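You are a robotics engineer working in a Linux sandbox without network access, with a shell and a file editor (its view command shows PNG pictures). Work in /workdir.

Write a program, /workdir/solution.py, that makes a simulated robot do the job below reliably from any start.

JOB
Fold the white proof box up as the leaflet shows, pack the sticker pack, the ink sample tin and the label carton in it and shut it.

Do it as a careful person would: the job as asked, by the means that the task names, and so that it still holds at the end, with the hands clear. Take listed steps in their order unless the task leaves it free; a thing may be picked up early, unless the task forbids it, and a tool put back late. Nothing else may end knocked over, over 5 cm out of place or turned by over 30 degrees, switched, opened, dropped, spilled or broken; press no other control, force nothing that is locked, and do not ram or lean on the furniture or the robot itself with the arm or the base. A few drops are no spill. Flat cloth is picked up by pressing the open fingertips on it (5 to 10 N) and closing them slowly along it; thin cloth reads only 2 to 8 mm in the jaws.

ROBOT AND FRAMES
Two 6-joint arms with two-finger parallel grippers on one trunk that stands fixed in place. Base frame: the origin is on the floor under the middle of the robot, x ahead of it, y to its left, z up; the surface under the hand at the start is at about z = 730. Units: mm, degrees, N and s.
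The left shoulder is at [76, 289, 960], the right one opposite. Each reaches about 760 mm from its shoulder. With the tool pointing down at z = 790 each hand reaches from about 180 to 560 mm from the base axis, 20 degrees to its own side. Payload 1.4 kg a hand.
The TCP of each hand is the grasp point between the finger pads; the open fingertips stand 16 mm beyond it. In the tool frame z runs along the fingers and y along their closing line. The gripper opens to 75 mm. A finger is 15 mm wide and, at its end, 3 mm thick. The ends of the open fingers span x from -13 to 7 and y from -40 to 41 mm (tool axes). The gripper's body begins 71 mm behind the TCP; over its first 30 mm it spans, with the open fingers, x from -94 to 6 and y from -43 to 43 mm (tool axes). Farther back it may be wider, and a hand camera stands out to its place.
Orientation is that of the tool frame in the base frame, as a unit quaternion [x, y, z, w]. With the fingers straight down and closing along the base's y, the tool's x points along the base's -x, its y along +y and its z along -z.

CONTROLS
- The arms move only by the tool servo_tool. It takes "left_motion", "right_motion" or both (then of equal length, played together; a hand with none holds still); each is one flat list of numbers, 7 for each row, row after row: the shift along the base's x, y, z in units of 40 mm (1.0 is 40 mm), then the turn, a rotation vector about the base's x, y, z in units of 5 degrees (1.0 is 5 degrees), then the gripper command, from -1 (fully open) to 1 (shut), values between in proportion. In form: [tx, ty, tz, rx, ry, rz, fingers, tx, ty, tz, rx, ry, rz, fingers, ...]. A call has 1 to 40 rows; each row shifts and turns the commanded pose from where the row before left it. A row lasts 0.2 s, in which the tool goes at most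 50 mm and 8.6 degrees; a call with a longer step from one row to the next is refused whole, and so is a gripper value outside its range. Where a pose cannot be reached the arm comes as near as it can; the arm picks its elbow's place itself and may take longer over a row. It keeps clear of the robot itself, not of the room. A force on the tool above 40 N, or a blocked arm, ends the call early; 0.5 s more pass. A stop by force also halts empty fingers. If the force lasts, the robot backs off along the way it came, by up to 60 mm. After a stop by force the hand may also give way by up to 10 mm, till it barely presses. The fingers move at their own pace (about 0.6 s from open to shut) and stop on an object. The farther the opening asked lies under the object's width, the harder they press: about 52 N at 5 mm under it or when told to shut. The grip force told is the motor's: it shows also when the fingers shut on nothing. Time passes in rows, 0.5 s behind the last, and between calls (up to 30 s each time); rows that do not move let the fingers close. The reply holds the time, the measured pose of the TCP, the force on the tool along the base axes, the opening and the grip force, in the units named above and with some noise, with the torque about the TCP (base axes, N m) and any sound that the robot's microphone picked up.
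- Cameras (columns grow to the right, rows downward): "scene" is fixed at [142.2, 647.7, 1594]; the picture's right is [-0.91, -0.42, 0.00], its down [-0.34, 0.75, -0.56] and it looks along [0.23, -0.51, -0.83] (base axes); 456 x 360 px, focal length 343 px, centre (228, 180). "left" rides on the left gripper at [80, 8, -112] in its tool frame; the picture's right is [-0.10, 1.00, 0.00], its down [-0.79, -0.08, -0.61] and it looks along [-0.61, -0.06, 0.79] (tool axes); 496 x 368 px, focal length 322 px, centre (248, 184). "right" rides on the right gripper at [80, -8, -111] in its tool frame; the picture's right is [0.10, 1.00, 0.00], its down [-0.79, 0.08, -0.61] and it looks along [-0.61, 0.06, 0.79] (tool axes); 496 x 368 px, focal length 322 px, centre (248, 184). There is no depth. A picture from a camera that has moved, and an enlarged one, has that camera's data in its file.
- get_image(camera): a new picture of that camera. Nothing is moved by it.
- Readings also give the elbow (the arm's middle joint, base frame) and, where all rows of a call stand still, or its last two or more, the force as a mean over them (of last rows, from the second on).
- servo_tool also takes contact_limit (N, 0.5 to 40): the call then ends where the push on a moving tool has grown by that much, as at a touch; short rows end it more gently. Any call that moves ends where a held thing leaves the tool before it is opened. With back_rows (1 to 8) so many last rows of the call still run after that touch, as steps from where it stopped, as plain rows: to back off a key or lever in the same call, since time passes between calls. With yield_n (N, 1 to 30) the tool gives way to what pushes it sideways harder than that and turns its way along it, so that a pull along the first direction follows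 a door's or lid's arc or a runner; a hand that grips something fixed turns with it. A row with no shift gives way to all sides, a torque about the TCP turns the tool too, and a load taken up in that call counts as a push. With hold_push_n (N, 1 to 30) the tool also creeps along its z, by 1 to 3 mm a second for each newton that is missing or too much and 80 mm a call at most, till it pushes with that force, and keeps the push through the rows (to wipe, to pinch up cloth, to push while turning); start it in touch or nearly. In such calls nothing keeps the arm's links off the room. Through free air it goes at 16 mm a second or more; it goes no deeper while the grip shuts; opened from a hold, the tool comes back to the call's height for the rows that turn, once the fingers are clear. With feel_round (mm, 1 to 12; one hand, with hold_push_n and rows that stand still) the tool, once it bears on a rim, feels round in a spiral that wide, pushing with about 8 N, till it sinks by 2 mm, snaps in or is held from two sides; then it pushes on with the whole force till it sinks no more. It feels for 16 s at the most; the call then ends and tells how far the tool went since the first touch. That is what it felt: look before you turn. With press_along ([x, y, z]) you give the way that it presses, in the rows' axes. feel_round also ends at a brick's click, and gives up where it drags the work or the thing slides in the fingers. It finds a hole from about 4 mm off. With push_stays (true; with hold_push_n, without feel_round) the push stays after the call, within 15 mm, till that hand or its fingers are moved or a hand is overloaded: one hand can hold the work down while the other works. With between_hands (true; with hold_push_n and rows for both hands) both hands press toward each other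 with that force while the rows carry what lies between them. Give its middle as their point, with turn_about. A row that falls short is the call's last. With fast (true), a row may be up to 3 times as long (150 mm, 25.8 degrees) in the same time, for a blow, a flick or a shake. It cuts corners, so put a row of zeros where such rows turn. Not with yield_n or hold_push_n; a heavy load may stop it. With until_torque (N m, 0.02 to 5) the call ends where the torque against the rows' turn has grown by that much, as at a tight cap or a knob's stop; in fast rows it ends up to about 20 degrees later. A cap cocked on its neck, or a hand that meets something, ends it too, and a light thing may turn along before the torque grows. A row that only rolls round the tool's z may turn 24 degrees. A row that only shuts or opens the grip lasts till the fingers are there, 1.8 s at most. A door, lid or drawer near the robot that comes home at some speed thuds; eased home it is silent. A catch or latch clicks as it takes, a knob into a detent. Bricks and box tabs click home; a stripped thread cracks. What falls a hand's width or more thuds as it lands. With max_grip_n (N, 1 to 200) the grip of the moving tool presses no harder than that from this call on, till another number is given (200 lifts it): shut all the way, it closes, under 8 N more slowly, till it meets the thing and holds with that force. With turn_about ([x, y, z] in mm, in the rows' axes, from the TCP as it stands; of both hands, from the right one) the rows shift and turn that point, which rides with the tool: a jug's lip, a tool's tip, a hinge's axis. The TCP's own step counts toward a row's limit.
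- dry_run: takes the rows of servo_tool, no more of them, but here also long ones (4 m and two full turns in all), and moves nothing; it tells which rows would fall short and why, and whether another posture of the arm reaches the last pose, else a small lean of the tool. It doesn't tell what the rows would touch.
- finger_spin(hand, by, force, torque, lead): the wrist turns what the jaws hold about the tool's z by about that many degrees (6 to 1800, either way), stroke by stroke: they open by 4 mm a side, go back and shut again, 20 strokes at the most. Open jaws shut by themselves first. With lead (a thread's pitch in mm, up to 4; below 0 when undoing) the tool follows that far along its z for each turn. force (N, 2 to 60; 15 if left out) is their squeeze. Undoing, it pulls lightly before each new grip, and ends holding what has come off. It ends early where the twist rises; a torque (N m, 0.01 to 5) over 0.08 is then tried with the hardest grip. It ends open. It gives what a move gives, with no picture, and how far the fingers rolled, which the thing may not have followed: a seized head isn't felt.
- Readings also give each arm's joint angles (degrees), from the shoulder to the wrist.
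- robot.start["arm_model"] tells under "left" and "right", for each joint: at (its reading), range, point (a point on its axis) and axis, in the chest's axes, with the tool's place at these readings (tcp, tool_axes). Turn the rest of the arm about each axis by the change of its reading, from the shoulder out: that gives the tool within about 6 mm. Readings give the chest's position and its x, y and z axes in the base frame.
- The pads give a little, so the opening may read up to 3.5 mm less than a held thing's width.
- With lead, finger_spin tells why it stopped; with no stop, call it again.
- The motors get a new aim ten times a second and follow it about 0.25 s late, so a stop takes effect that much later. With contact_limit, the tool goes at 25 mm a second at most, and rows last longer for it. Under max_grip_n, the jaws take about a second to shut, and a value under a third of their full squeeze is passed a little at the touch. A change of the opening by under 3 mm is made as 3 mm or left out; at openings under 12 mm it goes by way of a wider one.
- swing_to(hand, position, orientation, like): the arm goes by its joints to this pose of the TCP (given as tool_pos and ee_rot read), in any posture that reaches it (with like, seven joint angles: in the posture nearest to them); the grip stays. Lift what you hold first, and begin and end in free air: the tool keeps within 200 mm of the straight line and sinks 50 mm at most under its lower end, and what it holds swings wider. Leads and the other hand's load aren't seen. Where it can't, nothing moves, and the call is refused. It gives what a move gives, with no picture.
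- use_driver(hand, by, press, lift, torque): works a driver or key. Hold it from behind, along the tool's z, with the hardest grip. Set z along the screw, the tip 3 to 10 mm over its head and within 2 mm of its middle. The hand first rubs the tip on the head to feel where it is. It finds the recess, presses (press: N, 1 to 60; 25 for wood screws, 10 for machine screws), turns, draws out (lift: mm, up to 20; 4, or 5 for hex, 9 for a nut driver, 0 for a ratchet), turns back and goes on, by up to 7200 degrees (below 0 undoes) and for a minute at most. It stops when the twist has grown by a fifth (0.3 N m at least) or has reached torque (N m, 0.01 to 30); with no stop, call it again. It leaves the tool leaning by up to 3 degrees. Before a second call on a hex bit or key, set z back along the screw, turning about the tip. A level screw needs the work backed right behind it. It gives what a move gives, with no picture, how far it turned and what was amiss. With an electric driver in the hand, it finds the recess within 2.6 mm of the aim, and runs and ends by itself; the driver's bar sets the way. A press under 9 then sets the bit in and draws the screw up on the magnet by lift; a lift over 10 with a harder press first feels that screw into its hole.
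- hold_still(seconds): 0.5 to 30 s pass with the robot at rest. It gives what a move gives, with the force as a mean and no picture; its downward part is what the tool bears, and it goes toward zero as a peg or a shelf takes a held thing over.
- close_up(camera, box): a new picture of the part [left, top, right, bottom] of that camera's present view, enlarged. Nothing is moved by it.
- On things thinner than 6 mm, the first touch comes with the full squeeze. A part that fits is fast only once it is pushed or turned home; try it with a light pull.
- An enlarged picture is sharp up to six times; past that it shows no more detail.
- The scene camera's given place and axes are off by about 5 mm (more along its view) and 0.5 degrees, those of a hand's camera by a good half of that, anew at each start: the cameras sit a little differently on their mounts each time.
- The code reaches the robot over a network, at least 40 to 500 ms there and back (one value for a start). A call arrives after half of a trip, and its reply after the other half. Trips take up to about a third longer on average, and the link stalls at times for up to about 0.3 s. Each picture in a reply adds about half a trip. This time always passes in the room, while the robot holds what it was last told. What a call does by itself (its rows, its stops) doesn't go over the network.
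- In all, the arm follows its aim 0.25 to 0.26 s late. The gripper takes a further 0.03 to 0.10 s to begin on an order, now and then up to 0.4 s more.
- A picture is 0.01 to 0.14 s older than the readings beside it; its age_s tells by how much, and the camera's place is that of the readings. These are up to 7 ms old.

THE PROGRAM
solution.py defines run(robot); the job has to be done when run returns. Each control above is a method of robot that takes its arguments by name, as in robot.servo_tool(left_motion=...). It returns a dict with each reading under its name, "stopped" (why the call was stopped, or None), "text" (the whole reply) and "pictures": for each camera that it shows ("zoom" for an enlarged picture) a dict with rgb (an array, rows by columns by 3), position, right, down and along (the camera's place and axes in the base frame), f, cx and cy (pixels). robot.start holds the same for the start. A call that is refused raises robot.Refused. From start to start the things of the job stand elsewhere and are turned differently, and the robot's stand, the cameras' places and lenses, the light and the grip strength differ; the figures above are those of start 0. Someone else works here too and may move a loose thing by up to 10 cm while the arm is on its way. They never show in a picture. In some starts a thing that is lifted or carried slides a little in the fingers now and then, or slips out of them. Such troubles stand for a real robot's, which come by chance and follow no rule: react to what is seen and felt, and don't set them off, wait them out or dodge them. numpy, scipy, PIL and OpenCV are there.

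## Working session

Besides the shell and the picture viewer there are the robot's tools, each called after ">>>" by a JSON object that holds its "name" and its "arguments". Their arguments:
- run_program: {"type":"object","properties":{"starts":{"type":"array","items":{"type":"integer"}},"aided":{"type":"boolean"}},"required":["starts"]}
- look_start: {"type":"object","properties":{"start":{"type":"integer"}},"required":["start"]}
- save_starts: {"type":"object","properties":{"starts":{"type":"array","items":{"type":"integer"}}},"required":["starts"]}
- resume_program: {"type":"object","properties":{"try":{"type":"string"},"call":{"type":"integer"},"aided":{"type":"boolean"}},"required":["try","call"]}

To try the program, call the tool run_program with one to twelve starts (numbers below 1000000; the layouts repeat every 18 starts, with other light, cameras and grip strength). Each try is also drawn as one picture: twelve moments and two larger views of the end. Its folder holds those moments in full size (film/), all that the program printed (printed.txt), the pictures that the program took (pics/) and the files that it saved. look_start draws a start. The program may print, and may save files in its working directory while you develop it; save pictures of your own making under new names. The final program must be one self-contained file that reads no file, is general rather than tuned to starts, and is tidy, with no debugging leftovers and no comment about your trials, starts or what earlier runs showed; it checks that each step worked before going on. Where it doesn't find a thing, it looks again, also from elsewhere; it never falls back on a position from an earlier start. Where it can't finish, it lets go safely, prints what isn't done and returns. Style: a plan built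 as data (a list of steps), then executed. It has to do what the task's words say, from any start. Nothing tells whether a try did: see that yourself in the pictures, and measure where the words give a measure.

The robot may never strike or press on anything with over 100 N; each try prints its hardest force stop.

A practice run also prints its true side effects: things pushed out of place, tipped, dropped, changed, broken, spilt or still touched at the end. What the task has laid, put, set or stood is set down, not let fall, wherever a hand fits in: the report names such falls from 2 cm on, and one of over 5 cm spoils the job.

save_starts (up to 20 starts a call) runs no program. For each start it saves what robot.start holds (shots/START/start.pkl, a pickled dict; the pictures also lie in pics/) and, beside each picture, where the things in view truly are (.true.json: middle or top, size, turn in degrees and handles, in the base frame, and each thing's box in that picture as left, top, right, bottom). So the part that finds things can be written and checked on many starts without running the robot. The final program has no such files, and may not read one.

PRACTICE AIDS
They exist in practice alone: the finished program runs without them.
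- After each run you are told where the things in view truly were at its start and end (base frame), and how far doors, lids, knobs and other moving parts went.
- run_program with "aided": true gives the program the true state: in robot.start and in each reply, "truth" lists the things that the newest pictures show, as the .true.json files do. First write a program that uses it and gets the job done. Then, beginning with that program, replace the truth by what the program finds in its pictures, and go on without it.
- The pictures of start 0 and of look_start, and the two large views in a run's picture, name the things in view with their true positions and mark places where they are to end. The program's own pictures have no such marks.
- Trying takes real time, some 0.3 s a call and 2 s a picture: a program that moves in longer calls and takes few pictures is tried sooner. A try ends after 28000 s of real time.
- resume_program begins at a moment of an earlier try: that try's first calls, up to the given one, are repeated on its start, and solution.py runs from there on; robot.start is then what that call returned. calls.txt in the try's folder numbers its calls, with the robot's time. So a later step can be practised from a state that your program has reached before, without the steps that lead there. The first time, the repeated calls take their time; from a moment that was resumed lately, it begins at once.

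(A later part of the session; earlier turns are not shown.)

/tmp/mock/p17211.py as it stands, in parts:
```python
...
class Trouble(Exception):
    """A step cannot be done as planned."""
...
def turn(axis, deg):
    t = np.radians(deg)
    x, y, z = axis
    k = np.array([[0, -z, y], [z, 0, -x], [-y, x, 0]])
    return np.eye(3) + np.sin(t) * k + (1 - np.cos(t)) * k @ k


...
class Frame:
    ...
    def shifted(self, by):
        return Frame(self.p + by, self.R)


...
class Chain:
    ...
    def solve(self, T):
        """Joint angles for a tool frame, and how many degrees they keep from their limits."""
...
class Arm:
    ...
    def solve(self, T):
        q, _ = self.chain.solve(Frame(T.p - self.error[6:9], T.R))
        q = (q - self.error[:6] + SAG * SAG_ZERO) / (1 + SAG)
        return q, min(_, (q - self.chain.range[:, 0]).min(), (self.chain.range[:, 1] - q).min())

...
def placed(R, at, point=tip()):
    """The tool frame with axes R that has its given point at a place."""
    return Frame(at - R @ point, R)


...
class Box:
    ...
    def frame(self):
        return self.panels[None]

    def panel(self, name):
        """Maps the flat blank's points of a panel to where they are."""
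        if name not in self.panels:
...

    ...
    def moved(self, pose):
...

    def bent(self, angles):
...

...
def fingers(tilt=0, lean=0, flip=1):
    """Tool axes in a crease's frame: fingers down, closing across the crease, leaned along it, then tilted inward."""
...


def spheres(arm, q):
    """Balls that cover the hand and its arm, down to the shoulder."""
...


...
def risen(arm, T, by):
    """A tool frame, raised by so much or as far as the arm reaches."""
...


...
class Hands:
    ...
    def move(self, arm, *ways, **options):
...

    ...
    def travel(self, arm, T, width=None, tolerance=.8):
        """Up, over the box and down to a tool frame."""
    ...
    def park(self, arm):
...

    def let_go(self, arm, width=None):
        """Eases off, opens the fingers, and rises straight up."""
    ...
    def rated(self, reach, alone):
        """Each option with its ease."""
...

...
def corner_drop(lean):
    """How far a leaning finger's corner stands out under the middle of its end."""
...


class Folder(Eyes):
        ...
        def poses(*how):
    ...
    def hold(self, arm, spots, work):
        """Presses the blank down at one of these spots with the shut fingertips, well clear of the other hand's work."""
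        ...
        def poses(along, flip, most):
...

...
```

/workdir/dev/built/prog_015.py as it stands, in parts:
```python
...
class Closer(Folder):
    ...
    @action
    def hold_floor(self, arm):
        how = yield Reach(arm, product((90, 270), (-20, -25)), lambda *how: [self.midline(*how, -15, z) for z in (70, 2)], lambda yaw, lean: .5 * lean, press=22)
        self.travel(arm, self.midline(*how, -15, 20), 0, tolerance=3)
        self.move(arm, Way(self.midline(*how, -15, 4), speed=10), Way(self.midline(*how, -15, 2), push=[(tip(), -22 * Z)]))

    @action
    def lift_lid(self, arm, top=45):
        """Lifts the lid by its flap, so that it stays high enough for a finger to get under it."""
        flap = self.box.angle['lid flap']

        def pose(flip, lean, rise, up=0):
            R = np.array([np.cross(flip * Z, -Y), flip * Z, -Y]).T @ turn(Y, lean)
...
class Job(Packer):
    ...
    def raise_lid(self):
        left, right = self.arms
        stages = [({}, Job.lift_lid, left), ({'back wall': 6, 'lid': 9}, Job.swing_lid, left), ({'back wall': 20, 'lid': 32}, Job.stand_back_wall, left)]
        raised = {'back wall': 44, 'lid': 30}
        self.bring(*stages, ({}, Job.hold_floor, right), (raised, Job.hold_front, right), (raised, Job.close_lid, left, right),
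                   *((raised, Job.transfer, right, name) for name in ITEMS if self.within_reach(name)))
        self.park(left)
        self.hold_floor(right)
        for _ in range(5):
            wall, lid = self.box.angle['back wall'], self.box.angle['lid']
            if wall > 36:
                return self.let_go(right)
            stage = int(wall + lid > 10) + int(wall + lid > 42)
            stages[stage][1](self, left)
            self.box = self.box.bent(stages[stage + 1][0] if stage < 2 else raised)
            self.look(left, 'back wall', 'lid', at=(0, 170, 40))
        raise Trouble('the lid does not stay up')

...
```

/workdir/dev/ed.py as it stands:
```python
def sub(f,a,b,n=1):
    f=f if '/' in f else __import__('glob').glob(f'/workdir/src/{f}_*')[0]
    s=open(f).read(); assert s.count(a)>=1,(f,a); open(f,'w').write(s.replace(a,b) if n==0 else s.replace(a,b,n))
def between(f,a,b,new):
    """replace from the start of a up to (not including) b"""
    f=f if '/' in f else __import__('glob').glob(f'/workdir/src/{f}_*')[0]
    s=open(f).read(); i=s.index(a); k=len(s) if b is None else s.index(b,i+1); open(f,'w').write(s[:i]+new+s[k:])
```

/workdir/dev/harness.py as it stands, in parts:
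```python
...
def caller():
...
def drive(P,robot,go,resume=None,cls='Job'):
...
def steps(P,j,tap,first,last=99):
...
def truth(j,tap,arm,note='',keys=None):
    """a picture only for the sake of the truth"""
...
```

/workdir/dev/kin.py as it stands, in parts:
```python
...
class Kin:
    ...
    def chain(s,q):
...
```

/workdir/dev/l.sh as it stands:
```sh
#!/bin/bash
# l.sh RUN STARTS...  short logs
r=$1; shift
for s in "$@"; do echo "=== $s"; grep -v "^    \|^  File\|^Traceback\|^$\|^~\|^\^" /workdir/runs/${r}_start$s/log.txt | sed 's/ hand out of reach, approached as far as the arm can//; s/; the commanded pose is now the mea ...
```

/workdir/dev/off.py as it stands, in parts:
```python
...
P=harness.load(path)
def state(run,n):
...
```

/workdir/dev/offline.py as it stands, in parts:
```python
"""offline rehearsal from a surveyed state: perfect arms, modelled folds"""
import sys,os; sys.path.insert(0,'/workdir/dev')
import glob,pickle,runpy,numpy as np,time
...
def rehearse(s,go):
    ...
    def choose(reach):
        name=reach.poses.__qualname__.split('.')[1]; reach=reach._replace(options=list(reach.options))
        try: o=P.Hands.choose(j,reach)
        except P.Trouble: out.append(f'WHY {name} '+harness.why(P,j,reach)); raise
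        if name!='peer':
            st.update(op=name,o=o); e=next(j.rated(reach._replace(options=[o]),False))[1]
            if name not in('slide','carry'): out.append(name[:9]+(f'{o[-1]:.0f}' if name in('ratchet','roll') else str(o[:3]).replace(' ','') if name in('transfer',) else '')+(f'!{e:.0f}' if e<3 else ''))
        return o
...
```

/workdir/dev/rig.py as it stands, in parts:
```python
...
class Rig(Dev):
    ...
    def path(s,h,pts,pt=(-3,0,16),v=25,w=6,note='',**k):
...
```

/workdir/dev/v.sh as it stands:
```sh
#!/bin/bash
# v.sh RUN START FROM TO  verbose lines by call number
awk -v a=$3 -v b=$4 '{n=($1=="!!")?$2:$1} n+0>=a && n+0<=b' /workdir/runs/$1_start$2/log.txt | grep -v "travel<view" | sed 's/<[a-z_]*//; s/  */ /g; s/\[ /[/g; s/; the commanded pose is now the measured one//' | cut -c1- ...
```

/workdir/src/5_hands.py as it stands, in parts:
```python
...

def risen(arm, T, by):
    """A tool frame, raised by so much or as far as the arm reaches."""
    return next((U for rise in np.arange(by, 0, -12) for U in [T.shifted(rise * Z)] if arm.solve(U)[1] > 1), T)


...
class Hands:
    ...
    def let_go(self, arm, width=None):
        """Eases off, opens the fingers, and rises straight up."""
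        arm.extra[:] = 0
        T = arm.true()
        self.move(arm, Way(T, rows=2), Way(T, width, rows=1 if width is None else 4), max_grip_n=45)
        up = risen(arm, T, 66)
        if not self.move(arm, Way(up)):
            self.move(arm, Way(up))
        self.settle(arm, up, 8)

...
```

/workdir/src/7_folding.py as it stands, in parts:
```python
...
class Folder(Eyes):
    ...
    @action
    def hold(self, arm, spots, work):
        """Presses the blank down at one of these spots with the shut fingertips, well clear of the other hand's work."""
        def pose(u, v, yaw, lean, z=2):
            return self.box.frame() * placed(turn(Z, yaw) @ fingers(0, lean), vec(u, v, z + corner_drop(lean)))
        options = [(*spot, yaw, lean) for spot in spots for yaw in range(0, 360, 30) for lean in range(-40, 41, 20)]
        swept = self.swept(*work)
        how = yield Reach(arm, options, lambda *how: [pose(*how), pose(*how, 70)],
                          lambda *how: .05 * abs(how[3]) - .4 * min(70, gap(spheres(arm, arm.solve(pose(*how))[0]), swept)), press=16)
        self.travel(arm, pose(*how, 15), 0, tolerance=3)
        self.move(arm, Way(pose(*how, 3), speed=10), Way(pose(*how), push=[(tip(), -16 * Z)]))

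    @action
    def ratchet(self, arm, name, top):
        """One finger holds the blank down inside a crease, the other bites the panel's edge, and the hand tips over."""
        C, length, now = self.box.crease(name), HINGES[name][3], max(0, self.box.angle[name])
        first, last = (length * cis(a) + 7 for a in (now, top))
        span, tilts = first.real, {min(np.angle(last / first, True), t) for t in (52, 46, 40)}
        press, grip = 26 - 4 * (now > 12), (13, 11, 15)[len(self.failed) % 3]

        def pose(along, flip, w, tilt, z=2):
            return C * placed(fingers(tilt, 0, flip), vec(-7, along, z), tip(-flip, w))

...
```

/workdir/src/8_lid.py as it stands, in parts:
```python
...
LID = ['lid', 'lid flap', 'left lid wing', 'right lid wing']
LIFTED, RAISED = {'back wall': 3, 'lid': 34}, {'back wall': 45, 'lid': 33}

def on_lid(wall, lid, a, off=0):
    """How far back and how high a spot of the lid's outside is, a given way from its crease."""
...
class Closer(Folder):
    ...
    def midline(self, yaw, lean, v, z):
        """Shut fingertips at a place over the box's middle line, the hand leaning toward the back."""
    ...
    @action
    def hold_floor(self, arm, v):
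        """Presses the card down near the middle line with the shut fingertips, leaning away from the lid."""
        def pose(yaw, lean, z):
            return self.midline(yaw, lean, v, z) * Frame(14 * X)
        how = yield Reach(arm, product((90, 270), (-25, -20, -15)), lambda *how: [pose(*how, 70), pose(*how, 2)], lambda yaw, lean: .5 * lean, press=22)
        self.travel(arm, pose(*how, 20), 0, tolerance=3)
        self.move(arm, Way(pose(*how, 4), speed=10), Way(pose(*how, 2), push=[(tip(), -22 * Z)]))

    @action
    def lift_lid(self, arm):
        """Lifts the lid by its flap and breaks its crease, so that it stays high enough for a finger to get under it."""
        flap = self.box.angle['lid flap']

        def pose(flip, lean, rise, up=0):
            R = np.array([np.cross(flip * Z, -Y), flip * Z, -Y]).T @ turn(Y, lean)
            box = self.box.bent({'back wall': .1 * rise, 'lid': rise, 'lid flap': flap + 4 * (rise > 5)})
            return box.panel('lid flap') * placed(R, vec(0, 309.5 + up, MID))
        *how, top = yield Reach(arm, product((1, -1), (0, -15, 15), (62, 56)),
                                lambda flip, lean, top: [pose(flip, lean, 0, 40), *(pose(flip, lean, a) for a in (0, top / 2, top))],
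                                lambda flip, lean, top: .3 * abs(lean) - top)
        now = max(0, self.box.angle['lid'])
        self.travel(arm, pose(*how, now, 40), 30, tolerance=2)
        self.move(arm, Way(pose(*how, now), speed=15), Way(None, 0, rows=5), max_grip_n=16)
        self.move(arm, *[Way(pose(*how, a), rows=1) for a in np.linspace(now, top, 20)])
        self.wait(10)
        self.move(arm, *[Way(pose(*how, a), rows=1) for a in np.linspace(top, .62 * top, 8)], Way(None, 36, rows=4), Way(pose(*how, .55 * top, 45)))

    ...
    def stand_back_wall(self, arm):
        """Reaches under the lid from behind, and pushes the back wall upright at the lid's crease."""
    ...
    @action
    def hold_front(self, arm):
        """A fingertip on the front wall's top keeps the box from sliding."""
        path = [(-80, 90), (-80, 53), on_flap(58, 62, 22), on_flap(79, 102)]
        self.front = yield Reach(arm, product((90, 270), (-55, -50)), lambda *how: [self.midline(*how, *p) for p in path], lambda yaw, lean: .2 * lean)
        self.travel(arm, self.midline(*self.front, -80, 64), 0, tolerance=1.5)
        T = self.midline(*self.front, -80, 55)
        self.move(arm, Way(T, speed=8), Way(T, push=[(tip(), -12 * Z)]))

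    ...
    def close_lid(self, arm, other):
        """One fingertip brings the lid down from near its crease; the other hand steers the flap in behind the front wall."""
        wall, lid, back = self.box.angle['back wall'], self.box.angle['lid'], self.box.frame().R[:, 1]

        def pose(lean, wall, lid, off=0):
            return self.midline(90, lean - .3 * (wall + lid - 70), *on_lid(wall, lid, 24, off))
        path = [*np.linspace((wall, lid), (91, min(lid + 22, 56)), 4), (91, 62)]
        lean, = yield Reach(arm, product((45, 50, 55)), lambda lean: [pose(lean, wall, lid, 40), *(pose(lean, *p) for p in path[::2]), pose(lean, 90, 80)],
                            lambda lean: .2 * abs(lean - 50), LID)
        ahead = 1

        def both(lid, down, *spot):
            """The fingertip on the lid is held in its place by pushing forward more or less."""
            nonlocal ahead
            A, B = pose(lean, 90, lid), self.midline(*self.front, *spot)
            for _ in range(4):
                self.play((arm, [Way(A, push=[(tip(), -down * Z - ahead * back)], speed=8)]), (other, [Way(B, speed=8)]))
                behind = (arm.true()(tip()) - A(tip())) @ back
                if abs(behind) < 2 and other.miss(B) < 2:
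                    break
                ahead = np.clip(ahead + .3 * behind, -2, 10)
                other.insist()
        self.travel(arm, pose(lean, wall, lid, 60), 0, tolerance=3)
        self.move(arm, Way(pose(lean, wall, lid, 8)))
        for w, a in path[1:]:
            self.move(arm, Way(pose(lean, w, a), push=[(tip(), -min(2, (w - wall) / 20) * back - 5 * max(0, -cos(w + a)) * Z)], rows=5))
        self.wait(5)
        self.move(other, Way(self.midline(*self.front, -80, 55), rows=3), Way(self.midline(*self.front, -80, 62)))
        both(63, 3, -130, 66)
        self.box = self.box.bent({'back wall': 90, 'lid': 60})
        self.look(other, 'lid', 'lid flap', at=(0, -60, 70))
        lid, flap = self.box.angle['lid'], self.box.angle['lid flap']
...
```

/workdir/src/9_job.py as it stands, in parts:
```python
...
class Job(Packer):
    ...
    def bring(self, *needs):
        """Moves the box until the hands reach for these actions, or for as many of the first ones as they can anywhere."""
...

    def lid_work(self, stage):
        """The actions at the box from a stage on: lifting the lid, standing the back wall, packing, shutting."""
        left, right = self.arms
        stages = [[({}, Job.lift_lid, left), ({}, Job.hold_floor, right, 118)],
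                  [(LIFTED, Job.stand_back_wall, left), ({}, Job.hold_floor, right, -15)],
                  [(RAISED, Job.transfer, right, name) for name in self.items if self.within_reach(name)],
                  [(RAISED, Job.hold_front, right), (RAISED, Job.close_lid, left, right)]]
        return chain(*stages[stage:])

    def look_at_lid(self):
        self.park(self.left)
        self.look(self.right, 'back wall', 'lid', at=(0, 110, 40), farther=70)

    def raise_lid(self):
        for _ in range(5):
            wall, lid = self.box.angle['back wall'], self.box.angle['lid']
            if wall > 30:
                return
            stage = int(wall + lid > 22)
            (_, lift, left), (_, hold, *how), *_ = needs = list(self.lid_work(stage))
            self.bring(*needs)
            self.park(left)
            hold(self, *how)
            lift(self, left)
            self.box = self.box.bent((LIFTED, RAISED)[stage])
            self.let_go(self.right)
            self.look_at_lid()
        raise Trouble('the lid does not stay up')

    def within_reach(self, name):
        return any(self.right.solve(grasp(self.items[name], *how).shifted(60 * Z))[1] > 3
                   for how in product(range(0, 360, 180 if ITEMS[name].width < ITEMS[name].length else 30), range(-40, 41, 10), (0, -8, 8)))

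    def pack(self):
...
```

```bash
cd /workdir; cat > /tmp/e4.py <<'EOF'
import sys; sys.path.insert(0,'/workdir/dev')
from ed import *
between('8',"    @action\n    def hold_floor","    @action\n    def lift_lid","")
between('7',"    def hold(self","    @action\n    def ratchet",'''    def hold(self, arm, spots, work, folds=(), force=16):
        """Presses the card down at one of these spots with the shut fingertips, clear of the other hand's work and of the folds that it makes."""
        def pose(u, v, yaw, lean, z=2):
            return self.box.frame() * placed(turn(Z, yaw) @ fingers(0, lean), vec(u, v, z + corner_drop(lean)))

        def cost(*how):
            return .05 * abs(how[3]) - .4 * min(70, gap(spheres(arm, arm.solve(pose(*how))[0]), swept))
        options = [(*spot, yaw, lean) for spot in spots for yaw in range(0, 360, 30) for lean in range(-40, 41, 20)]
        rims = self.box.bent(dict(folds)).rims()
        swept = np.r_[self.swept(*work), np.insert(rims[rims[:, 2] > TABLE + 70], 3, 0, axis=1)]
        how = yield Reach(arm, options, lambda *how: [pose(*how), pose(*how, 70)], cost, press=force)
        self.travel(arm, pose(*how, 15), 0, tolerance=3)
        self.move(arm, Way(pose(*how, 3), speed=10), Way(pose(*how), push=[(tip(), -force * Z)]))

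''')
between('9',"    def lid_work(","    def look_at_lid(",'''    def lid_work(self, stage):
        """The actions at the box from a stage on: lifting the lid, standing the back wall, packing, shutting."""
        left, right = self.arms
        stages = [[({}, Job.lift_lid, left), ({}, Job.hold, right, ON_BACK_WALL, None)],
                  [(LIFTED, Job.stand_back_wall, left)],
                  [(RAISED, Job.transfer, right, name) for name in self.items if self.within_reach(name)],
                  [(RAISED, Job.hold_front, right), (RAISED, Job.close_lid, left, right)]]
        return chain(*stages[stage:])

''')
between('9',"    def raise_lid(","    def within_reach(",'''    def raise_lid(self):
        left, right = self.arms
        for _ in range(5):
            wall, lid = self.box.angle['back wall'], self.box.angle['lid']
            if wall > 30:
                return
            self.bring(*self.lid_work(int(wall + lid > 22)))
            self.park(left)
            if wall + lid > 22:
                self.hold(right, ON_FLOOR, (Job.stand_back_wall, left), {'back wall': 90}, 22)
                self.stand_back_wall(left)
            else:
                self.hold(right, ON_BACK_WALL, (Job.lift_lid, left), {'back wall': 8, 'lid': 66}, 18)
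                self.lift_lid(left)
            self.box = self.box.bent(RAISED if wall + lid > 22 else LIFTED)
            self.let_go(right)
            self.look_at_lid()
        raise Trouble('the lid does not stay up')

''')
sub('9',"SLIPS =","ON_BACK_WALL, ON_FLOOR = [(-50, 122), (0, 122), (50, 122)], [(0, -30), (0, -5)]\nSLIPS =")
sub('7',"""        rims = self.box.bent(dict(folds)).rims()
        swept = np.r_[self.swept(*work), np.insert(rims[rims[:, 2] > TABLE + 70], 3, 0, axis=1)]
""","""        rims = self.box.bent(dict(folds)).rims()
        swept = np.r_[self.swept(*work) if work else np.zeros((0, 4)), np.insert(rims[rims[:, 2] > TABLE + 70], 3, 0, axis=1)]
""")
sub('dev/offline.py',"else str(o[:3]).replace(' ','') if name in('transfer',) else '')","else str(o[:4]).replace(' ','') if name in('transfer','lift_lid','stand_back_wall') or (name=='hold' and o[1]>-100) else '')")
EOF
python3 /tmp/e4.py; (timeout 500 python3 dev/offline.py 13 9 11 10 & timeout 500 python3 dev/offline.py 6 14 16 15; wait) | sed 's/ratchet/r/g; s/hold roll_ear/E/g'
```

```text
13 edge190 s>l340,100,-11 r52 r52 roll140 lay c>l380,140,-15 r46 r40 r40 roll134 lay E E E!2 hold!3 roll_ear r46 c>l400,140,0 hold(0,45,180,40) roll_fron press_top r46 r40 roll131 lay r52 r52 roll152!1 r52 r52 roll104 hold(-50,122,180,-40) lift_lid(-1,0,62) hold(0,-30,180,-40) stand_bac(60,) transfer(0,-30,0,0) transfer(0,-30,8,0)!3 transfer(0,-30,0,0) hold_fron close_lid press_lid 23s
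6 edge152 r52 r52 roll148 c>l380,160,15 r46 r46 roll143!2 c>l400,240,8 E E hold!2 roll_ear E r46 hold(0,45,180,40) roll_fron press_top r40 r40 r40 roll134 lay r52 r52 roll149!2 c>l400,200,8 r52 r52 roll104 c>l400,120,8 hold(-50,122,180,-40) lift_lid(-1,0,62) hold(0,-30,150,-40) stand_bac(60,) transfer(0,-20,0,0) transfer(180,-30,8,0) transfer(0,-20,0,0) hold_fron close_lid press_lid 30s
9 edge304 s>l380,280,-15 r52 r52 roll148!2 c>l400,280,-22 r46 r46 roll137!2 lay E E E E r46 c>l420,240,0 hold(0,45,180,40) roll_fron press_top c>l520,140,30 r46 r46 roll134 lay c>l520,140,38 r52 r52 roll152 r52 r52 roll104 c>l460,80,8 hold(-50,122,180,-40) lift_lid(-1,-15,62) hold(0,-30,180,-40) stand_bac(60,) transfer(0,-20,0,0) transfer(0,-30,8,0) transfer(0,-20,0,0) hold_fron close_lid press_lid 40s
14 edge308 s>l380,260,-13 r52 r52 roll148 c>l420,260,-22 r40 r40 r40 roll131 lay E E E E r46 c>l420,240,-8 hold(0,45,180,40) roll_fron press_top c>l520,200,30 r40 r40 r40 roll131 lay c>l520,200,38 r52 r52 roll152 r52 r52 roll104 c>l420,100,8 hold(-50,122,180,-40) lift_lid(-1,-15,62) hold(0,-30,180,-40) stand_bac(60,) transfer(180,-20,0,0) transfer(0,-30,0,0)!2 draw_near transfer(0,-20,0,0) hold_fron close_lid press_lid 46s
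Once more, since the left hand does not reach
11 edge187 r52 r52 roll143 c>l380,40,15 r52!3 r52 roll137!1 lay c>l400,120,-15 E E hold!3 roll_ear hold WHY roll_ear [ 1.  0. 88.] ik,room,trunk,other [ 7.6 60.  34.9 -2.3] [1 1 3 2] c>l360,120,-15 E r46!3 c>l400,120,0 hold(0,45,180,40) roll_fron press_top r46 r46 roll137 lay r52 r52 roll152!1 r52 r52 roll104 hold(-50,122,180,-40) lift_lid(-1,0,62) hold(0,-30,180,-40) stand_bac(60,) transfer(0,-30,0,0) transfer(0,-30,8,0) transfer(0,-20,0,0) hold_fron close_lid press_lid 26s
10 edge265 s>l360,140,3 r52 r52 roll148 c>l380,140,15 r46 r46 roll137!2 lay c>l400,140,-8 E E E!2 E r46 c>l420,140,0 hold(0,45,180,40) roll_fron press_top r40 r40 r40 roll128 lay!1 c>l420,140,15 r52 r52 roll146 r52 r52 roll104 c>l400,120,8 hold(-50,122,180,-40) lift_lid(-1,0,56) hold(0,-30,180,-40) stand_bac(60,) transfer(0,-20,0,0) transfer(30,-30,8,0) transfer(180,-20,0,0) hold_fron close_lid press_lid 28s
16 edge301 s>l380,260,-12 r52 r52 roll148 c>l400,260,-22 r46 r46 roll140!2 lay E E E!2 E r46 c>l420,240,-8 hold(0,45,180,40) roll_fron press_top c>l500,160,22 r40 r40 r40 roll128 lay c>l500,160,30 r52 r52 roll152 r52 r52 roll104 c>l420,100,8 hold(-50,122,180,-40) lift_lid(-1,-15,62) hold(0,-30,180,-40) stand_bac(60,) transfer(0,-20,0,0) transfer(0,-30,0,0)!2 transfer(0,-40,0,0) hold_fron close_lid press_lid 43s
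Once more, since the right hand finds no free way
15 edge148 r46 r46 roll134 lay!3 c>l380,140,-15 r46 r40 r40 roll134 lay c>l400,220,-15 E E E E!1 r46 c>l420,240,-8 hold(0,45,180,40) roll_fron press_top c>l400,240,0 r40 r40 r40 roll128 lay c>l380,240,8 r52 r52 roll140 lay c>l380,200,8 r52 r52 roll104 c>l380,140,0 hold(-50,122,30,40)!1 lift_lid(-1,0,62) hold(0,-30,180,-40) stand_bac(60,) transfer(0,20,0,180)!2 transfer(0,-30,8,0) transfer(180,-20,0,0) hold_fron close_lid press_lid 34s
```

```bash
cd /workdir; cat > dev/x_lid.py <<'EOF'
def run(robot): drive(P,robot,go,('086_start13',1205))
def go(j,tap):
    wait=Job.wait
    def wait2(j,s):
        wait(j,s)
        if s>=5: truth(j,tap,j.right,caller(),'BW LID FL')
    Job.wait=wait2
    steps(P,j,tap,8)
EOF
python3 build.py dev/x_lid.py
```

```text
(no output)
```

>>> {"name": "resume_program", "arguments": {"try": "086_start13", "call": 1205, "aided": true}}

```text
start 13: the program ran to its end; ended at 2568 s after 266 calls; force stops 5, the hardest at 43 N; side effects: proof box lid is still touched; picture: runs/087_start13/film.png
truly, at the start (base frame, mm): white proof box middle [362.0, 59.0, 731.0], turned -11.0 degrees; sticker pack middle [306.0, -268.0, 749.0], turned -82.0 degrees; white proof box inside top [362.0, 61.0, 733.0], turned -11.0 degrees; ink sample tin middle [394.0, -265.0, 753.0], turned -85.0 degrees; label carton middle [483.0, -249.0, 752.0], turned -89.0 degrees; white proof box left side middle [247.0, 81.0, 731.0], turned to 0.0 degrees (shut 90.0, open 0.0); proofs board middle [398.0, -260.0, 737.0], turned -85.0 degrees; white proof box left front ear middle [226.0, -29.0, 731.0], turned to -0.0 degrees (shut 90.0, open 0.0); white proof box front wall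 middle [340.0, -51.0, 731.0], turned to -0.0 degrees (shut 90.0, open 0.0); white proof box inner wall middle [330.0, -106.0, 731.0], turned to -0.0 degrees (shut 90.0, open 0.0); white proof box wall top middle [335.0, -79.0, 731.0], turned to -0.0 degrees (shut 90.0, open 0.0); white proof box left back ear middle [269.0, 190.0, 731.0], turned to 0.0 degrees (shut 90.0, open 0.0); white proof box back wall middle [383.0, 169.0, 731.0], turned to -0.0 degrees (shut 90.0, open 0.0); white proof box right side middle [476.0, 37.0, 731.0], turned to 0.0 degrees (shut 90.0, open 0.0); white proof box right front ear middle [455.0, -74.0, 731.0], turned to -0.0 degrees (shut 90.0, open 0.0); white proof box right back ear middle [497.0, 146.0, 731.0], turned to 0.0 degrees (shut 90.0, open 0.0)
truly, at the end (base frame, mm): white proof box middle [391.0, -98.0, 738.0], turned 7.0 degrees; sticker pack middle [306.0, -268.0, 749.0], turned -82.0 degrees; white proof box inside top [391.0, -96.0, 739.0], turned 7.0 degrees; ink sample tin middle [394.0, -265.0, 753.0], turned -85.0 degrees; label carton middle [483.0, -249.0, 752.0], turned -89.0 degrees; white proof box lid middle [371.0, 71.0, 823.0], turned to 59.7 degrees (shut 90.0, open 0.0); white proof box lid flap middle [368.0, 92.0, 913.0], turned to 64.0 degrees (shut 90.0, open 0.0); white proof box right lid wing middle [459.0, 66.0, 834.0], turned to 89.4 degrees (shut 90.0, open 0.0); white proof box left lid wing middle [285.0, 45.0, 834.0], turned to 85.2 degrees (shut 90.0, open 0.0); white proof box back wall middle [378.0, 13.0, 746.0], turned to 1.3 degrees (shut 90.0, open 0.0); white proof box right back ear middle [445.0, -7.0, 769.0], turned to 84.8 degrees (shut 90.0, open 0.0); white proof box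 left back ear middle [318.0, -22.0, 769.0], turned to 84.8 degrees (shut 90.0, open 0.0); white proof box left front ear middle [340.0, -190.0, 757.0], turned to 89.6 degrees (shut 90.0, open 0.0); white proof box wall top middle [402.0, -184.0, 781.0], turned to 94.2 degrees (shut 90.0, open 0.0); proofs board middle [398.0, -260.0, 737.0], turned -85.0 degrees; white proof box right side middle [483.0, -89.0, 763.0], turned to 89.6 degrees (shut 90.0, open 0.0)
truly, parts that move: white proof box left side turns from 90 (shut) to 0 (open) degrees: 0 at the start, 0 to 89.8 on the way, 89.8 at the end; white proof box left front ear turns from 90 (shut) to 0 (open) degrees: -0 at the start, -0 to 92.5 on the way, 89.6 at the end; white proof box front wall turns from 90 (shut) to 0 (open) degrees: -0 at the start, -0 to 90.9 on the way, 89.5 at the end; white proof box inner wall turns from 90 (shut) to 0 (open) degrees: -0 at the start, -0 to 129 on the way, 84.9 at the end; white proof box wall top turns from 90 (shut) to 0 (open) degrees: -0 at the start, -0.3 to 95.1 on the way, 94.2 at the end; white proof box left back ear turns from 90 (shut) to 0 (open) degrees: 0 at the start, 0 to 128.9 on the way, 84.8 at the end; white proof box back wall turns from 90 (shut) to 0 (open) degrees: -0 at the start, -1.4 to 9.9 on the way, 1.3 at the end; white proof box right side turns from 90 (shut) to 0 (open) degrees: 0 at the start, 0 to 89.8 on the way, 89.6 at the end
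```

```bash
cd /workdir; dev/l.sh 087 13
```

```text
=== 13
 route lift_lid 8/8 [369.1 163.1 0.8] -> [360. 140. 0.] 1s
 carry[0,0,-1,0] p0 [361. 140.8 -0.3] e[-1.2 0.5 -0.2] s0.84 WT=88(78) IW=89(101) BW=-5(-0)
 !! 1229 lift_lid<raise_lid the right forearm leant on something, up to 11 N
 !! 1230 wait<lift_lid the right forearm leant on something, up to 8 N
 T 1231 lift_lid<raise_lid p1 [ 2.2 -0.5 0.2] BW=0 LID=62 FL=72
 !! 1232 lift_lid<raise_lid the right forearm leant on something, up to 8 N
 lift_lid[-1,0,62] p3 [367.8 135.4 1. ] e[6.5 0.1 0. ] s0.90 WT=89(78) IW=90(101) BW=-1(-0) LID=30(29) FL=62(65)
 !! 1255 settle<track stopped in row 1 (right hand): the force on the tool passed its limit at 40 N
 !! 1272 settle<track stopped in row 1 (left hand): the force on the tool passed its limit at 41 N
 !! 1285 settle<track stopped in row 1 (left hand): the force on the tool passed its limit at 41 N
 T 1294 stand_back_wall<raise_lid p4 [ -2.5 -100.1 2. ] BW=-0 LID=56 FL=76
 stand_back_wall[60] p6 [369.7 37.1 2.8] e[ 4.5 0.8 -0.2] s0.93 WT=88(78) IW=90(101) BW=-1(-0)
 !! 1330 settle<track stopped in row 1 (left hand): the force on the tool passed its limit at 43 N
 T 1347 stand_back_wall<raise_lid p7 [ 0.5 -62.8 1.2] BW=8 LID=64
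 stand_back_wall[60] p9 [373.5 -25.1 3.8] e[ 3.3 0.6 -0.1] s0.87 WT=88(78) IW=90(101) BW=-3(-0)
 !! 1372 settle<track stopped in row 1 (left hand): the force on the tool passed its limit at 43 N
 T 1389 stand_back_wall<raise_lid p10 [ -0.3 -37.6 0.1] BW=10 LID=93
 stand_back_wall[60] p12 [375.2 -61.4 3.6] e[ 2. 1.4 -0.3] s0.77 WT=88(78) IW=90(101) BW=-5(-0) LID=56(48) RW=91
 why raise_lid<attempt [60.] ik,room,trunk,other [28.7 31.9 32.4 -1.1] [1 1 0 3]
PRINT Once more, since the left hand does not reach
== 1407 t2465 trouble
 hold[0,-5,180,0] p14 [375.5 -62.5 4. ] e[0.2 0.3 0. ] s0.78 WT=87(78) IW=90(101) LID=50(48)
 route stand_back_wall 6/6 [375.5 -62.5 4. ] -> [380. 0. 7.5] 0s
 carry[0,0,-1,0] p15 [378.5 0.1 7.6] e[ 1.3 -0.2 0.7] s0.74 WT=87(78) IW=90(101)
 T 1460 stand_back_wall<raise_lid p16 [ -2.3 -38.8 5.3] BW=10 LID=94
 !! 1461 stand_back_wall<raise_lid stopped in row 3 (right hand): the arm was blocked (hand on something outside)
PRINT Once more, since the left hand finds no free way
== 1466 t2558 trouble
 why peer<look [396. 30. -5. -20.] ik,room,trunk,other [ 38.2 55.2 44.8 121.8] [0 0 0 0]
PRINT Once more, since the left hand does not reach
== 1471 t2568 trouble
 why peer<look [396. 30. -5. -20.] ik,room,trunk,other [ 38.2 55.2 44.8 121.8] [0 0 0 0]
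pictures.append(self.peer(arm, self.box.frame()(at), distance + farther, *view))
prog.OutOfReach: the left hand does not reach
end 1471 t2568
```

View /workdir/runs/087_start13/film.png

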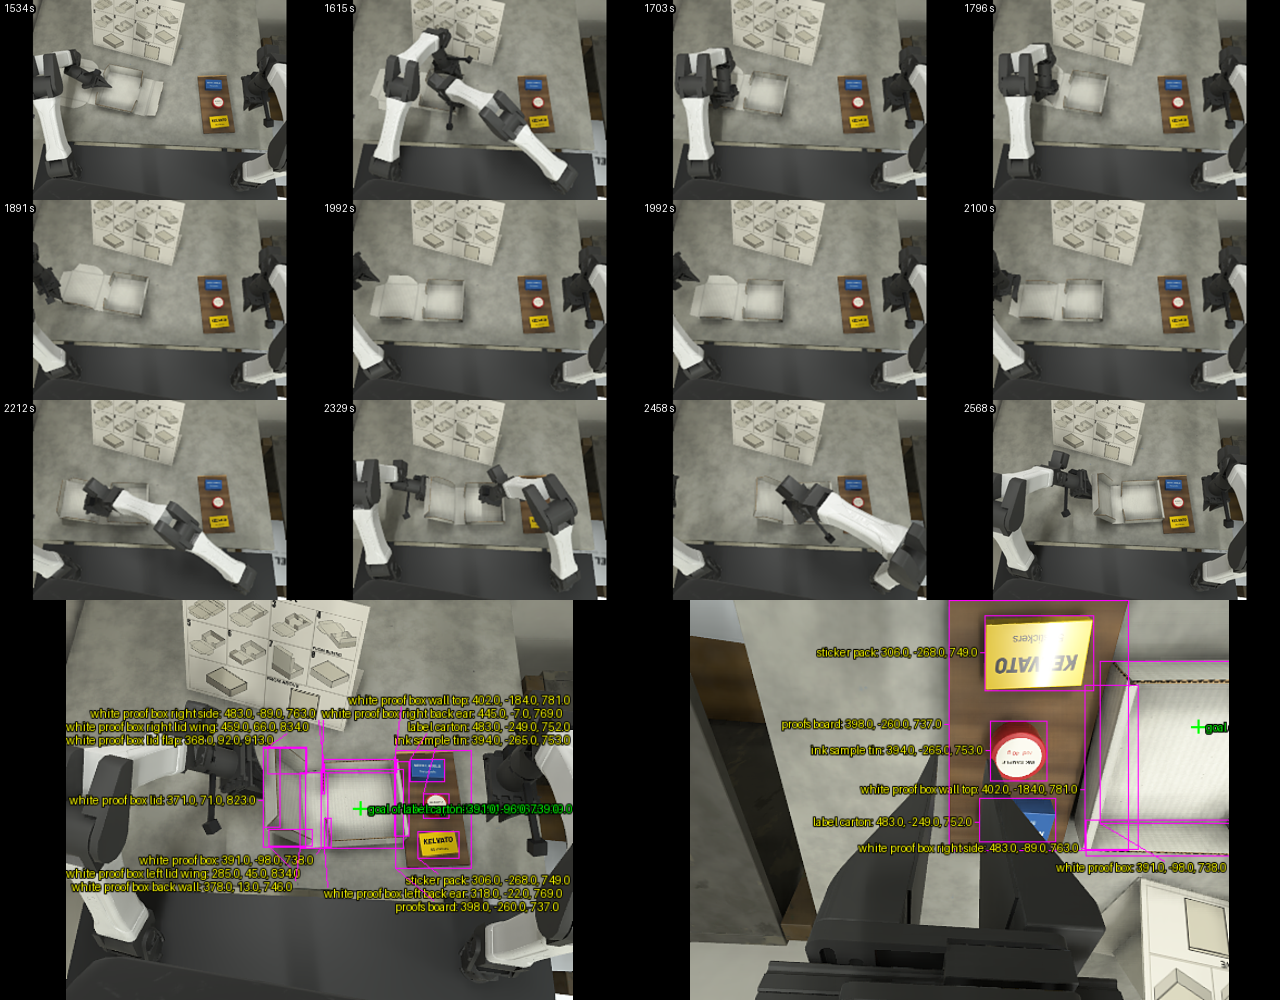

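```bash
cd /workdir; dev/v.sh 087 13 1243 1275 | cut -c1-125
```

```text
 1244 travel l [-71.9 344.5 153.4] miss [-3. -1.3 -0.6] w 35.5 F [-2. -1. -0.] dq [-0.2 -0.2 0.5 0.2 -0.2 -0.4]
 1246 travel r [3.1 -31.1 17.3] miss [3. -1.2 -1. ] w 0.0 F [-2. -1. 1.] dq [-0.3 0.4 -0.5 0.4 0.1 -0.2]
 1247 settle r [0.4 -30. 16.8] miss [0.4 -0.1 -1.5] w 0.0 F [3. 2. -0.] dq [0. 0.3 -0.1 -0. 0.1 -0.1]
 1248 hold r [-4. -35.6 -0.2] miss [-4. -5.6 -5.5] w 0.0 F [2. 4. 17.] dq [0.1 0.2 0.3 1. 0.7 0.2]
 1250 travel l [-0.6 306.7 20.5] miss [-0.6 2.2 -3.6] w 0.0 F [2. 1. 0.] dq [-0.4 0.7 -0.3 -0.2 -0.1 -0.4]
 1251 stand_back_wall l [5.4 192. 38.5] miss [5.4 23.3 20.4] w 0.0 F [1. 15. 11.] dq [-3.4 -2.6 -1.6 3.4 0.7 0.3]
 1252 track l [5. 173.9 54.4] miss [5. 17.3 26.7] w 0.0 F [1. 15. 12.] dq [-3. -3. -1.3 4.6 -0.4 0.8]
 1253 settle l [3.8 167.8 52.5] miss [3.8 11.3 24.9] w 0.0 F [1. 18. 18.] dq [-2.2 -2.9 -0.6 3.9 -0.8 0.9]
 1254 settle l [3.2 166.8 51.3] miss [3.2 10.2 23.6] w 0.0 F [-3. 23. 26.] dq [-2.1 -2.6 -0.6 3.9 -0.9 0.8]
 !! 1255 settle stopped in row 1 (right hand): the force on the tool passed its limit at 40 N (the readings are from after th
 1258 settle r [-0.9 -59.1 0.2] miss [-1. -29.2 -5. ] w 0.0 F [-1. -7. 23.] dq [-1.3 -1.1 0.4 6.2 3. -0.1]
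 1258 settle l [-3.8 158.8 33. ] miss [0.2 0.1 -0.2] w 0.0 F [1. 1. 0.] dq [0. -0.1 0.1 -0.2 0. -0.1]
 1259 track l [-0.9 149.3 40.8] miss [-0.9 3.7 5.8] w 0.0 F [-0. 5. 2.] dq [-0.9 -0.6 0.1 1.2 -0.4 -0.4]
 1260 settle l [-0.1 148.9 40.4] miss [-0.2 3.2 5.4] w 0.0 F [-0. 7. 4.] dq [-0.8 -0.9 0.5 0.4 -0.4 0.2]
 1261 settle l [-0.8 147.6 41.2] miss [-0.8 2. 6.2] w 0.0 F [-4. 6. 5.] dq [-0.5 -0.9 0.3 0.9 -0.2 -0. ]
 1262 settle l [2.8 146.9 40.9] miss [2.8 1.2 5.9] w 0.0 F [-5. 7. 9.] dq [-0.1 -0.6 -0.6 1. -0.2 0.1]
 1263 track l [4. 138. 49.4] miss [4. 3.3 10.1] w 0.0 F [1. 13. 8.] dq [-0.6 -0.9 -1. 1.9 -0.4 0. ]
 1264 settle l [3.9 136.7 50. ] miss [3.9 2. 10.7] w 0.0 F [-1. 13. 13.] dq [-0.4 -1.1 -0.8 1.7 -0.4 0.5]
 1265 settle l [3.1 135.8 49.7] miss [3.1 1.1 10.4] w 0.0 F [-0. 15. 16.] dq [-0.4 -1. -0.6 1.6 -0.6 0.8]
 1266 settle l [3.6 134.6 50.3] miss [3.5 -0.1 10.9] w 0.0 F [-0. 17. 19.] dq [-0.4 -1. -0.4 1.4 -1.2 0.7]
 1267 track l [3.9 128.6 54.5] miss [3.8 3.6 11.5] w 0.0 F [-1. 19. 21.] dq [-1.3 -0.2 -1.2 2.6 -1.9 0.2]
 1268 settle l [2.1 126.4 54.4] miss [2.1 1.3 11.4] w 0.0 F [-1. 21. 25.] dq [-0.9 -1.1 0.1 1.2 -1.5 1.5]
 1269 settle l [2.5 126.8 54.2] miss [2.5 1.8 11.2] w 0.0 F [-1. 20. 26.] dq [-0.9 -1.1 0. 1.2 -1.4 1.4]
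 1270 settle l [1.9 127.1 53.2] miss [1.9 2.1 10.2] w 0.0 F [-2. 20. 29.] dq [-0.9 -1. 0. 1.2 -1.2 1.2]
 1271 track l [2.6 124. 55.6] miss [2.6 8. 8.6] w 0.0 F [-2. 24. 30.] dq [-1.8 -0.6 -0.7 1.9 -0.8 -0.1]
 !! 1272 settle stopped in row 1 (left hand): the force on the tool passed its limit at 41 N (the readings are from after the
 1275 settle r [0.8 -56.2 0.1] miss [0.6 -26.3 -5.2] w 0.0 F [-0. -7. 23.] dq [-1.2 -0.7 -0.1 6. 3. 0.2]
 1275 settle l [1.4 121.5 63.9] miss [2.1 1.8 -2.2] w 0.0 F [-0. 1. -1.] dq [0. -0.1 0. -0.9 0.5 0. ]
```

```bash
cd /workdir; cp src/8_lid.py dev/8_lid_with_stand.txt; cat > /tmp/e5.py <<'EOF'
import sys; sys.path.insert(0,'/workdir/dev')
from ed import *
between('8',"    @action\n    def lift_lid","    @action\n    def hold_front",'''    @action
    def lift_lid(self, arm, top=38):
        """Lifts the lid by its flap, so that it stays high enough for a finger to get under it."""
        flap = self.box.angle['lid flap']

        def pose(flip, lean, rise, up=0):
            R = np.array([np.cross(flip * Z, -Y), flip * Z, -Y]).T @ turn(Y, lean)
            box = self.box.bent({'back wall': rise, 'lid': .2 * rise, 'lid flap': flap + 4 * (rise > 5)})
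            return box.panel('lid flap') * placed(R, vec(0, 309.5 + up, MID))
        how = yield Reach(arm, product((1, -1), (0, -15, 15)), lambda *how: [pose(*how, 0, 40), *(pose(*how, a) for a in (0, top / 2, top))],
                          lambda flip, lean: .3 * abs(lean))
        now = max(0, self.box.angle['back wall'] + .77 * self.box.angle['lid']) / 1.15
        self.travel(arm, pose(*how, now, 40), 30, tolerance=2)
        self.move(arm, Way(pose(*how, now), speed=15), Way(None, 0, rows=5), max_grip_n=16)
        self.move(arm, *[Way(pose(*how, a), rows=1) for a in np.linspace(now, top, 14)])
        self.wait(8)
        self.move(arm, *[Way(pose(*how, a), rows=1) for a in np.linspace(top, .5 * top, 5)], Way(None, 36, rows=4), Way(pose(*how, .45 * top, 45)))

    def behind(self, lean, z):
        """Where the fingertips come down behind the lid."""
        return self.midline(90, lean, on_lid(self.box.angle['back wall'], self.box.angle['lid'], 163)[0] + 26, z)

    @action
    def swing_lid(self, arm):
        """Pushes the lid up from under its far end: first the back wall rises, and once that stands the lid's crease gives."""
        wall, lid = self.box.angle['back wall'], self.box.angle['lid']
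        v, z = on_lid(wall, lid, 144, 16)
        path = [(v, max(z, 14)), *(on_lid(*angles, 144) for angles in (*np.linspace((wall + 6, lid), (86, max(lid, 20)), 8), (90, 32), (90, 44)))]
        lean, = yield Reach(arm, product((35, 40, 45)), lambda lean: [self.behind(35, path[0][1]), *(self.midline(90, lean, *p) for p in path[::2])],
                            lambda lean: .2 * abs(lean - 40), LID)
        self.travel(arm, self.behind(35, path[0][1]), 0, tolerance=3)
        self.move(arm, *[Way(self.midline(90, lean, *p), speed=20) for p in path])
        self.wait(12)
        back = [on_lid(*angles, 144) for angles in ((84, 30), (64, 24), (44, 18), (30, 12))]
        self.move(arm, *[Way(self.midline(90, lean, *p), speed=20) for p in back], Way(self.midline(90, 35, back[-1][0] + 30, back[-1][1])))

''')
sub('8',"LIFTED, RAISED = {'back wall': 3, 'lid': 34}, {'back wall': 45, 'lid': 33}","LIFTED, RAISED = {'back wall': 16, 'lid': 2}, {'back wall': 44, 'lid': 20}")
sub('8',"""        self.travel(arm, pose(lean, wall, lid, 60), 0, tolerance=3)
        self.move(arm, Way(pose(lean, wall, lid, 8)))""","""        self.travel(arm, self.behind(lean, 45), 0, tolerance=4)
        self.move(arm, Way(pose(lean, wall, lid, 30)), Way(pose(lean, wall, lid, 8)))""")
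sub('8',"lambda lean: [pose(lean, wall, lid, 40), *","lambda lean: [self.behind(lean, 45), *")
sub('9',"""[[({}, Job.lift_lid, left), ({}, Job.hold, right, ON_BACK_WALL, None)],
                  [(LIFTED, Job.stand_back_wall, left)],""","""[[({}, Job.lift_lid, left)], [(LIFTED, Job.swing_lid, left)],""")
sub('9',"lifting the lid, standing the back wall,","lifting the lid, swinging it up,")
between('9',"    def raise_lid(","    def within_reach(",'''    def raise_lid(self):
        left, right = self.arms
        for _ in range(5):
            height = on_lid(self.box.angle['back wall'], self.box.angle['lid'], 144)[1]
            if height > 130 and self.box.angle['back wall'] > 28:
                return
            stage = int(height > 32)
            self.bring(*self.lid_work(stage))
            self.park(left)
            act = (Job.lift_lid, Job.swing_lid)[stage]
            self.hold(right, ON_FLOOR, (act, left), {'back wall': 90, 'lid': 44} if stage else {}, 22)
            act(self, left)
            self.box = self.box.bent((LIFTED, RAISED)[stage])
            self.let_go(right)
            self.look_at_lid()
        raise Trouble('the lid does not stay up')

''')
sub('9',"ON_BACK_WALL, ON_FLOOR = [(-50, 122), (0, 122), (50, 122)], [(0, -30), (0, -5)]","ON_FLOOR = [(0, -32), (-24, -32)]")
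sub('7',"self.swept(*work) if work else np.zeros((0, 4))","self.swept(*work)")
sub('5','''def risen(arm, T, by):
    """A tool frame, raised by so much or as far as the arm reaches."""
    return next((U for rise in np.arange(by, 0, -12) for U in [T.shifted(rise * Z)] if arm.solve(U)[1] > 1), T)''','''def risen(arm, T, by, way=Z):
    """A tool frame, moved up by so much or as far as the arm reaches."""
    return next((U for rise in np.arange(by, 0, -12) for U in [T.shifted(rise * way)] if arm.solve(U)[1] > 1), T)''')
sub('5',"and rises straight up.","and draws back along them.")
sub('5',"        up = risen(arm, T, 66)\n","        up = max((risen(arm, T, 72, way) for way in (-1.25 * T.R[:, 2], .9 * Z)), key=lambda U: np.linalg.norm(U.p - T.p))\n")
sub('dev/offline.py',"'lift_lid','stand_back_wall'","'lift_lid','swing_lid'")
EOF
python3 /tmp/e5.py; (timeout 500 python3 dev/offline.py 13 9 & timeout 500 python3 dev/offline.py 15 14; wait) | sed 's/ratchet/r/g; s/hold roll_ear/E/g; s/ .*roll104//'; python3 build.py dev/x_lid.py
```

```text
Once more, since the left hand does not reach
13 hold(0,-32,90,-20) lift_lid(-1,0) hold(0,-32,30,20) WHY swing_lid [35.] ik,room,trunk,other [ 8.8 86.7 34.7 -3.4] [0 0 0 6] c>l400,100,0 hold(-24,-32,30,20) swing_lid(40,) transfer(0,-20,0,0) transfer(330,-30,0,0) transfer(0,-20,0,0) hold_fron close_lid press_lid 24s
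15 c>l380,120,0 hold(0,-32,30,0) lift_lid(-1,0) hold(-24,-32,30,20) swing_lid(40,) transfer(180,-10,8,0) transfer(60,-30,0,0)!2 transfer(180,-20,0,0) hold_fron close_lid press_lid 35s
9 c>l440,100,15 hold(0,-32,90,-20) lift_lid(-1,0) hold(-24,-32,180,-40) swing_lid(40,) transfer(0,-20,0,0) transfer(0,-30,0,0)!2 transfer(0,-20,0,0) hold_fron close_lid press_lid 43s
14 c>l420,100,8 hold(-24,-32,30,0) lift_lid(-1,0) hold(-24,-32,180,-40) swing_lid(40,) transfer(180,-20,0,0) transfer(0,-30,0,0)!2 draw_near transfer(0,-20,0,0) hold_fron close_lid press_lid 48s
```

```bash
cd /workdir; cat > /tmp/t.py <<'EOF'
import sys; sys.path.insert(0,'/workdir/dev')
from off import *
from itertools import product
j=state('086_start13',1205)
j.box=j.box.moved((369,140,0)).bent(P.LIFTED)
sw=j.swept(P.Job.swing_lid,j.left)
rims=j.box.bent({'back wall':90,'lid':44}).rims(); rims=np.insert(rims[rims[:,2]>800],3,0,axis=1)
r=P.Job.hold.reach(j,j.right,list(product((-40,-20,0,20),(-45,-32,-15))),(P.Job.swing_lid,j.left),{'back wall':90,'lid':44},22)
out=[]
for o,e in j.rated(r,True):
    if e>0:
        T=r.poses(*o)[0]; S=P.spheres(j.right,j.right.solve(T)[0]); out.append((min(P.gap(S,sw),P.gap(S,rims)),o,e,P.gap(S,sw),P.gap(S,rims),j.box.frame().R.T@-T.R[:,2]))
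for x in sorted(out,key=lambda x:-x[0])[:12]: print(x[1],np.array(x[2:5]),np.round(x[5],2))
EOF
python3 /tmp/t.py
```

```text
(-40, -32, 30, 20) [  7.6  22.3 -12.9] [ 0.2 -0.3  0.9]
(0, -32, 30, 20) [  9.2  -7.8 -13.4] [ 0.2 -0.3  0.9]
(-20, -32, 30, 20) [  8.8   6.  -15.6] [ 0.2 -0.3  0.9]
(20, -32, 30, 20) [ 10.7 -17.3 -13. ] [ 0.2 -0.3  0.9]
(20, -45, 30, 20) [ 12.  -10.3 -19.6] [ 0.2 -0.3  0.9]
(-40, -45, 30, 20) [  8.9  26.2 -19.8] [ 0.2 -0.3  0.9]
(0, -45, 30, 20) [ 12.   -2.  -20.8] [ 0.2 -0.3  0.9]
(-20, -45, 30, 40) [  1.7  29.7 -21.5] [ 0.3 -0.6  0.8]
(0, -45, 30, 40) [  1.5  25.2 -21.7] [ 0.3 -0.6  0.8]
(-40, -45, 30, 40) [  1.6  37.8 -22.1] [ 0.3 -0.6  0.8]
(-40, -15, 30, 20) [  2.2  20.  -22.3] [ 0.2 -0.3  0.9]
(20, -15, 30, 20) [  5.6 -22.1 -22.4] [ 0.2 -0.3  0.9]
```

```bash
cd /workdir; cat > /tmp/e6.py <<'EOF'
import sys; sys.path.insert(0,'/workdir/dev')
from ed import *
between('7',"    def hold(self","    @action\n    def ratchet",'''    def hold(self, arm, spots, work):
        """Presses the blank down at one of these spots with the shut fingertips, well clear of the other hand's work."""
        def pose(u, v, yaw, lean, z=2):
            return self.box.frame() * placed(turn(Z, yaw) @ fingers(0, lean), vec(u, v, z + corner_drop(lean)))
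        options = [(*spot, yaw, lean) for spot in spots for yaw in range(0, 360, 30) for lean in range(-40, 41, 20)]
        swept = self.swept(*work)
        how = yield Reach(arm, options, lambda *how: [pose(*how), pose(*how, 70)],
                          lambda *how: .05 * abs(how[3]) - .4 * min(70, gap(spheres(arm, arm.solve(pose(*how))[0]), swept)), press=16)
        self.travel(arm, pose(*how, 15), 0, tolerance=3)
        self.move(arm, Way(pose(*how, 3), speed=10), Way(pose(*how), push=[(tip(), -16 * Z)]))

''')
sub('8',"    @action\n    def lift_lid",'''    @action
    def hold_floor(self, arm):
        """Presses the box's floor down with the shut fingertips, leaning away from the lid."""
        def pose(yaw, lean, z):
            return self.midline(yaw, lean, -24, z)
        how = yield Reach(arm, product((90, 270), (-28, -24)), lambda *how: [pose(*how, 70), pose(*how, 2)], lambda yaw, lean: 2 * lean, press=22)
        self.travel(arm, pose(*how, 20), 0, tolerance=3)
        self.move(arm, Way(pose(*how, 4), speed=10), Way(pose(*how, 2), push=[(tip(), -22 * Z)]))

    @action
    def lift_lid''')
sub('8',"(90, 32), (90, 44)","(90, 30), (90, 40)")
sub('9',"""[[({}, Job.lift_lid, left)], [(LIFTED, Job.swing_lid, left)],""","""[[({}, Job.lift_lid, left)], [(LIFTED, Job.swing_lid, left), ({}, Job.hold_floor, right)],""")
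sub('9',"""            act = (Job.lift_lid, Job.swing_lid)[stage]
            self.hold(right, ON_FLOOR, (act, left), {'back wall': 90, 'lid': 44} if stage else {}, 22)
            act(self, left)
""","""            self.hold_floor(right)
            (self.lift_lid, self.swing_lid)[stage](left)
""")
sub('9',"ON_FLOOR = [(0, -32), (-24, -32)]\n","")
EOF
python3 /tmp/e6.py; (timeout 500 python3 dev/offline.py 13 9 & timeout 500 python3 dev/offline.py 15 14; wait) | sed 's/ratchet/r/g; s/hold roll_ear/E/g; s/ .*roll104//'; python3 build.py dev/x_lid.py
```

```text
13 hold_floo lift_lid(-1,0) hold_floo swing_lid(40,)!3 transfer(0,-30,0,0) transfer(0,-30,8,0)!3 transfer(0,-30,0,0) hold_fron close_lid press_lid 23s
15 c>l380,120,0 hold_floo lift_lid(-1,0) hold_floo swing_lid(40,) transfer(180,-10,8,0) transfer(60,-30,0,0)!2 transfer(180,-20,0,0) hold_fron close_lid press_lid 37s
9 c>l440,100,8 hold_floo lift_lid(-1,0) hold_floo swing_lid(40,) transfer(0,-30,0,0) transfer(90,-30,8,0) transfer(0,-20,0,0) hold_fron close_lid press_lid 29s
14 c>l420,100,8 hold_floo lift_lid(-1,0) hold_floo swing_lid(40,) transfer(180,-20,0,0) transfer(0,-30,0,0)!2 draw_near transfer(0,-20,0,0) hold_fron close_lid press_lid 34s
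```

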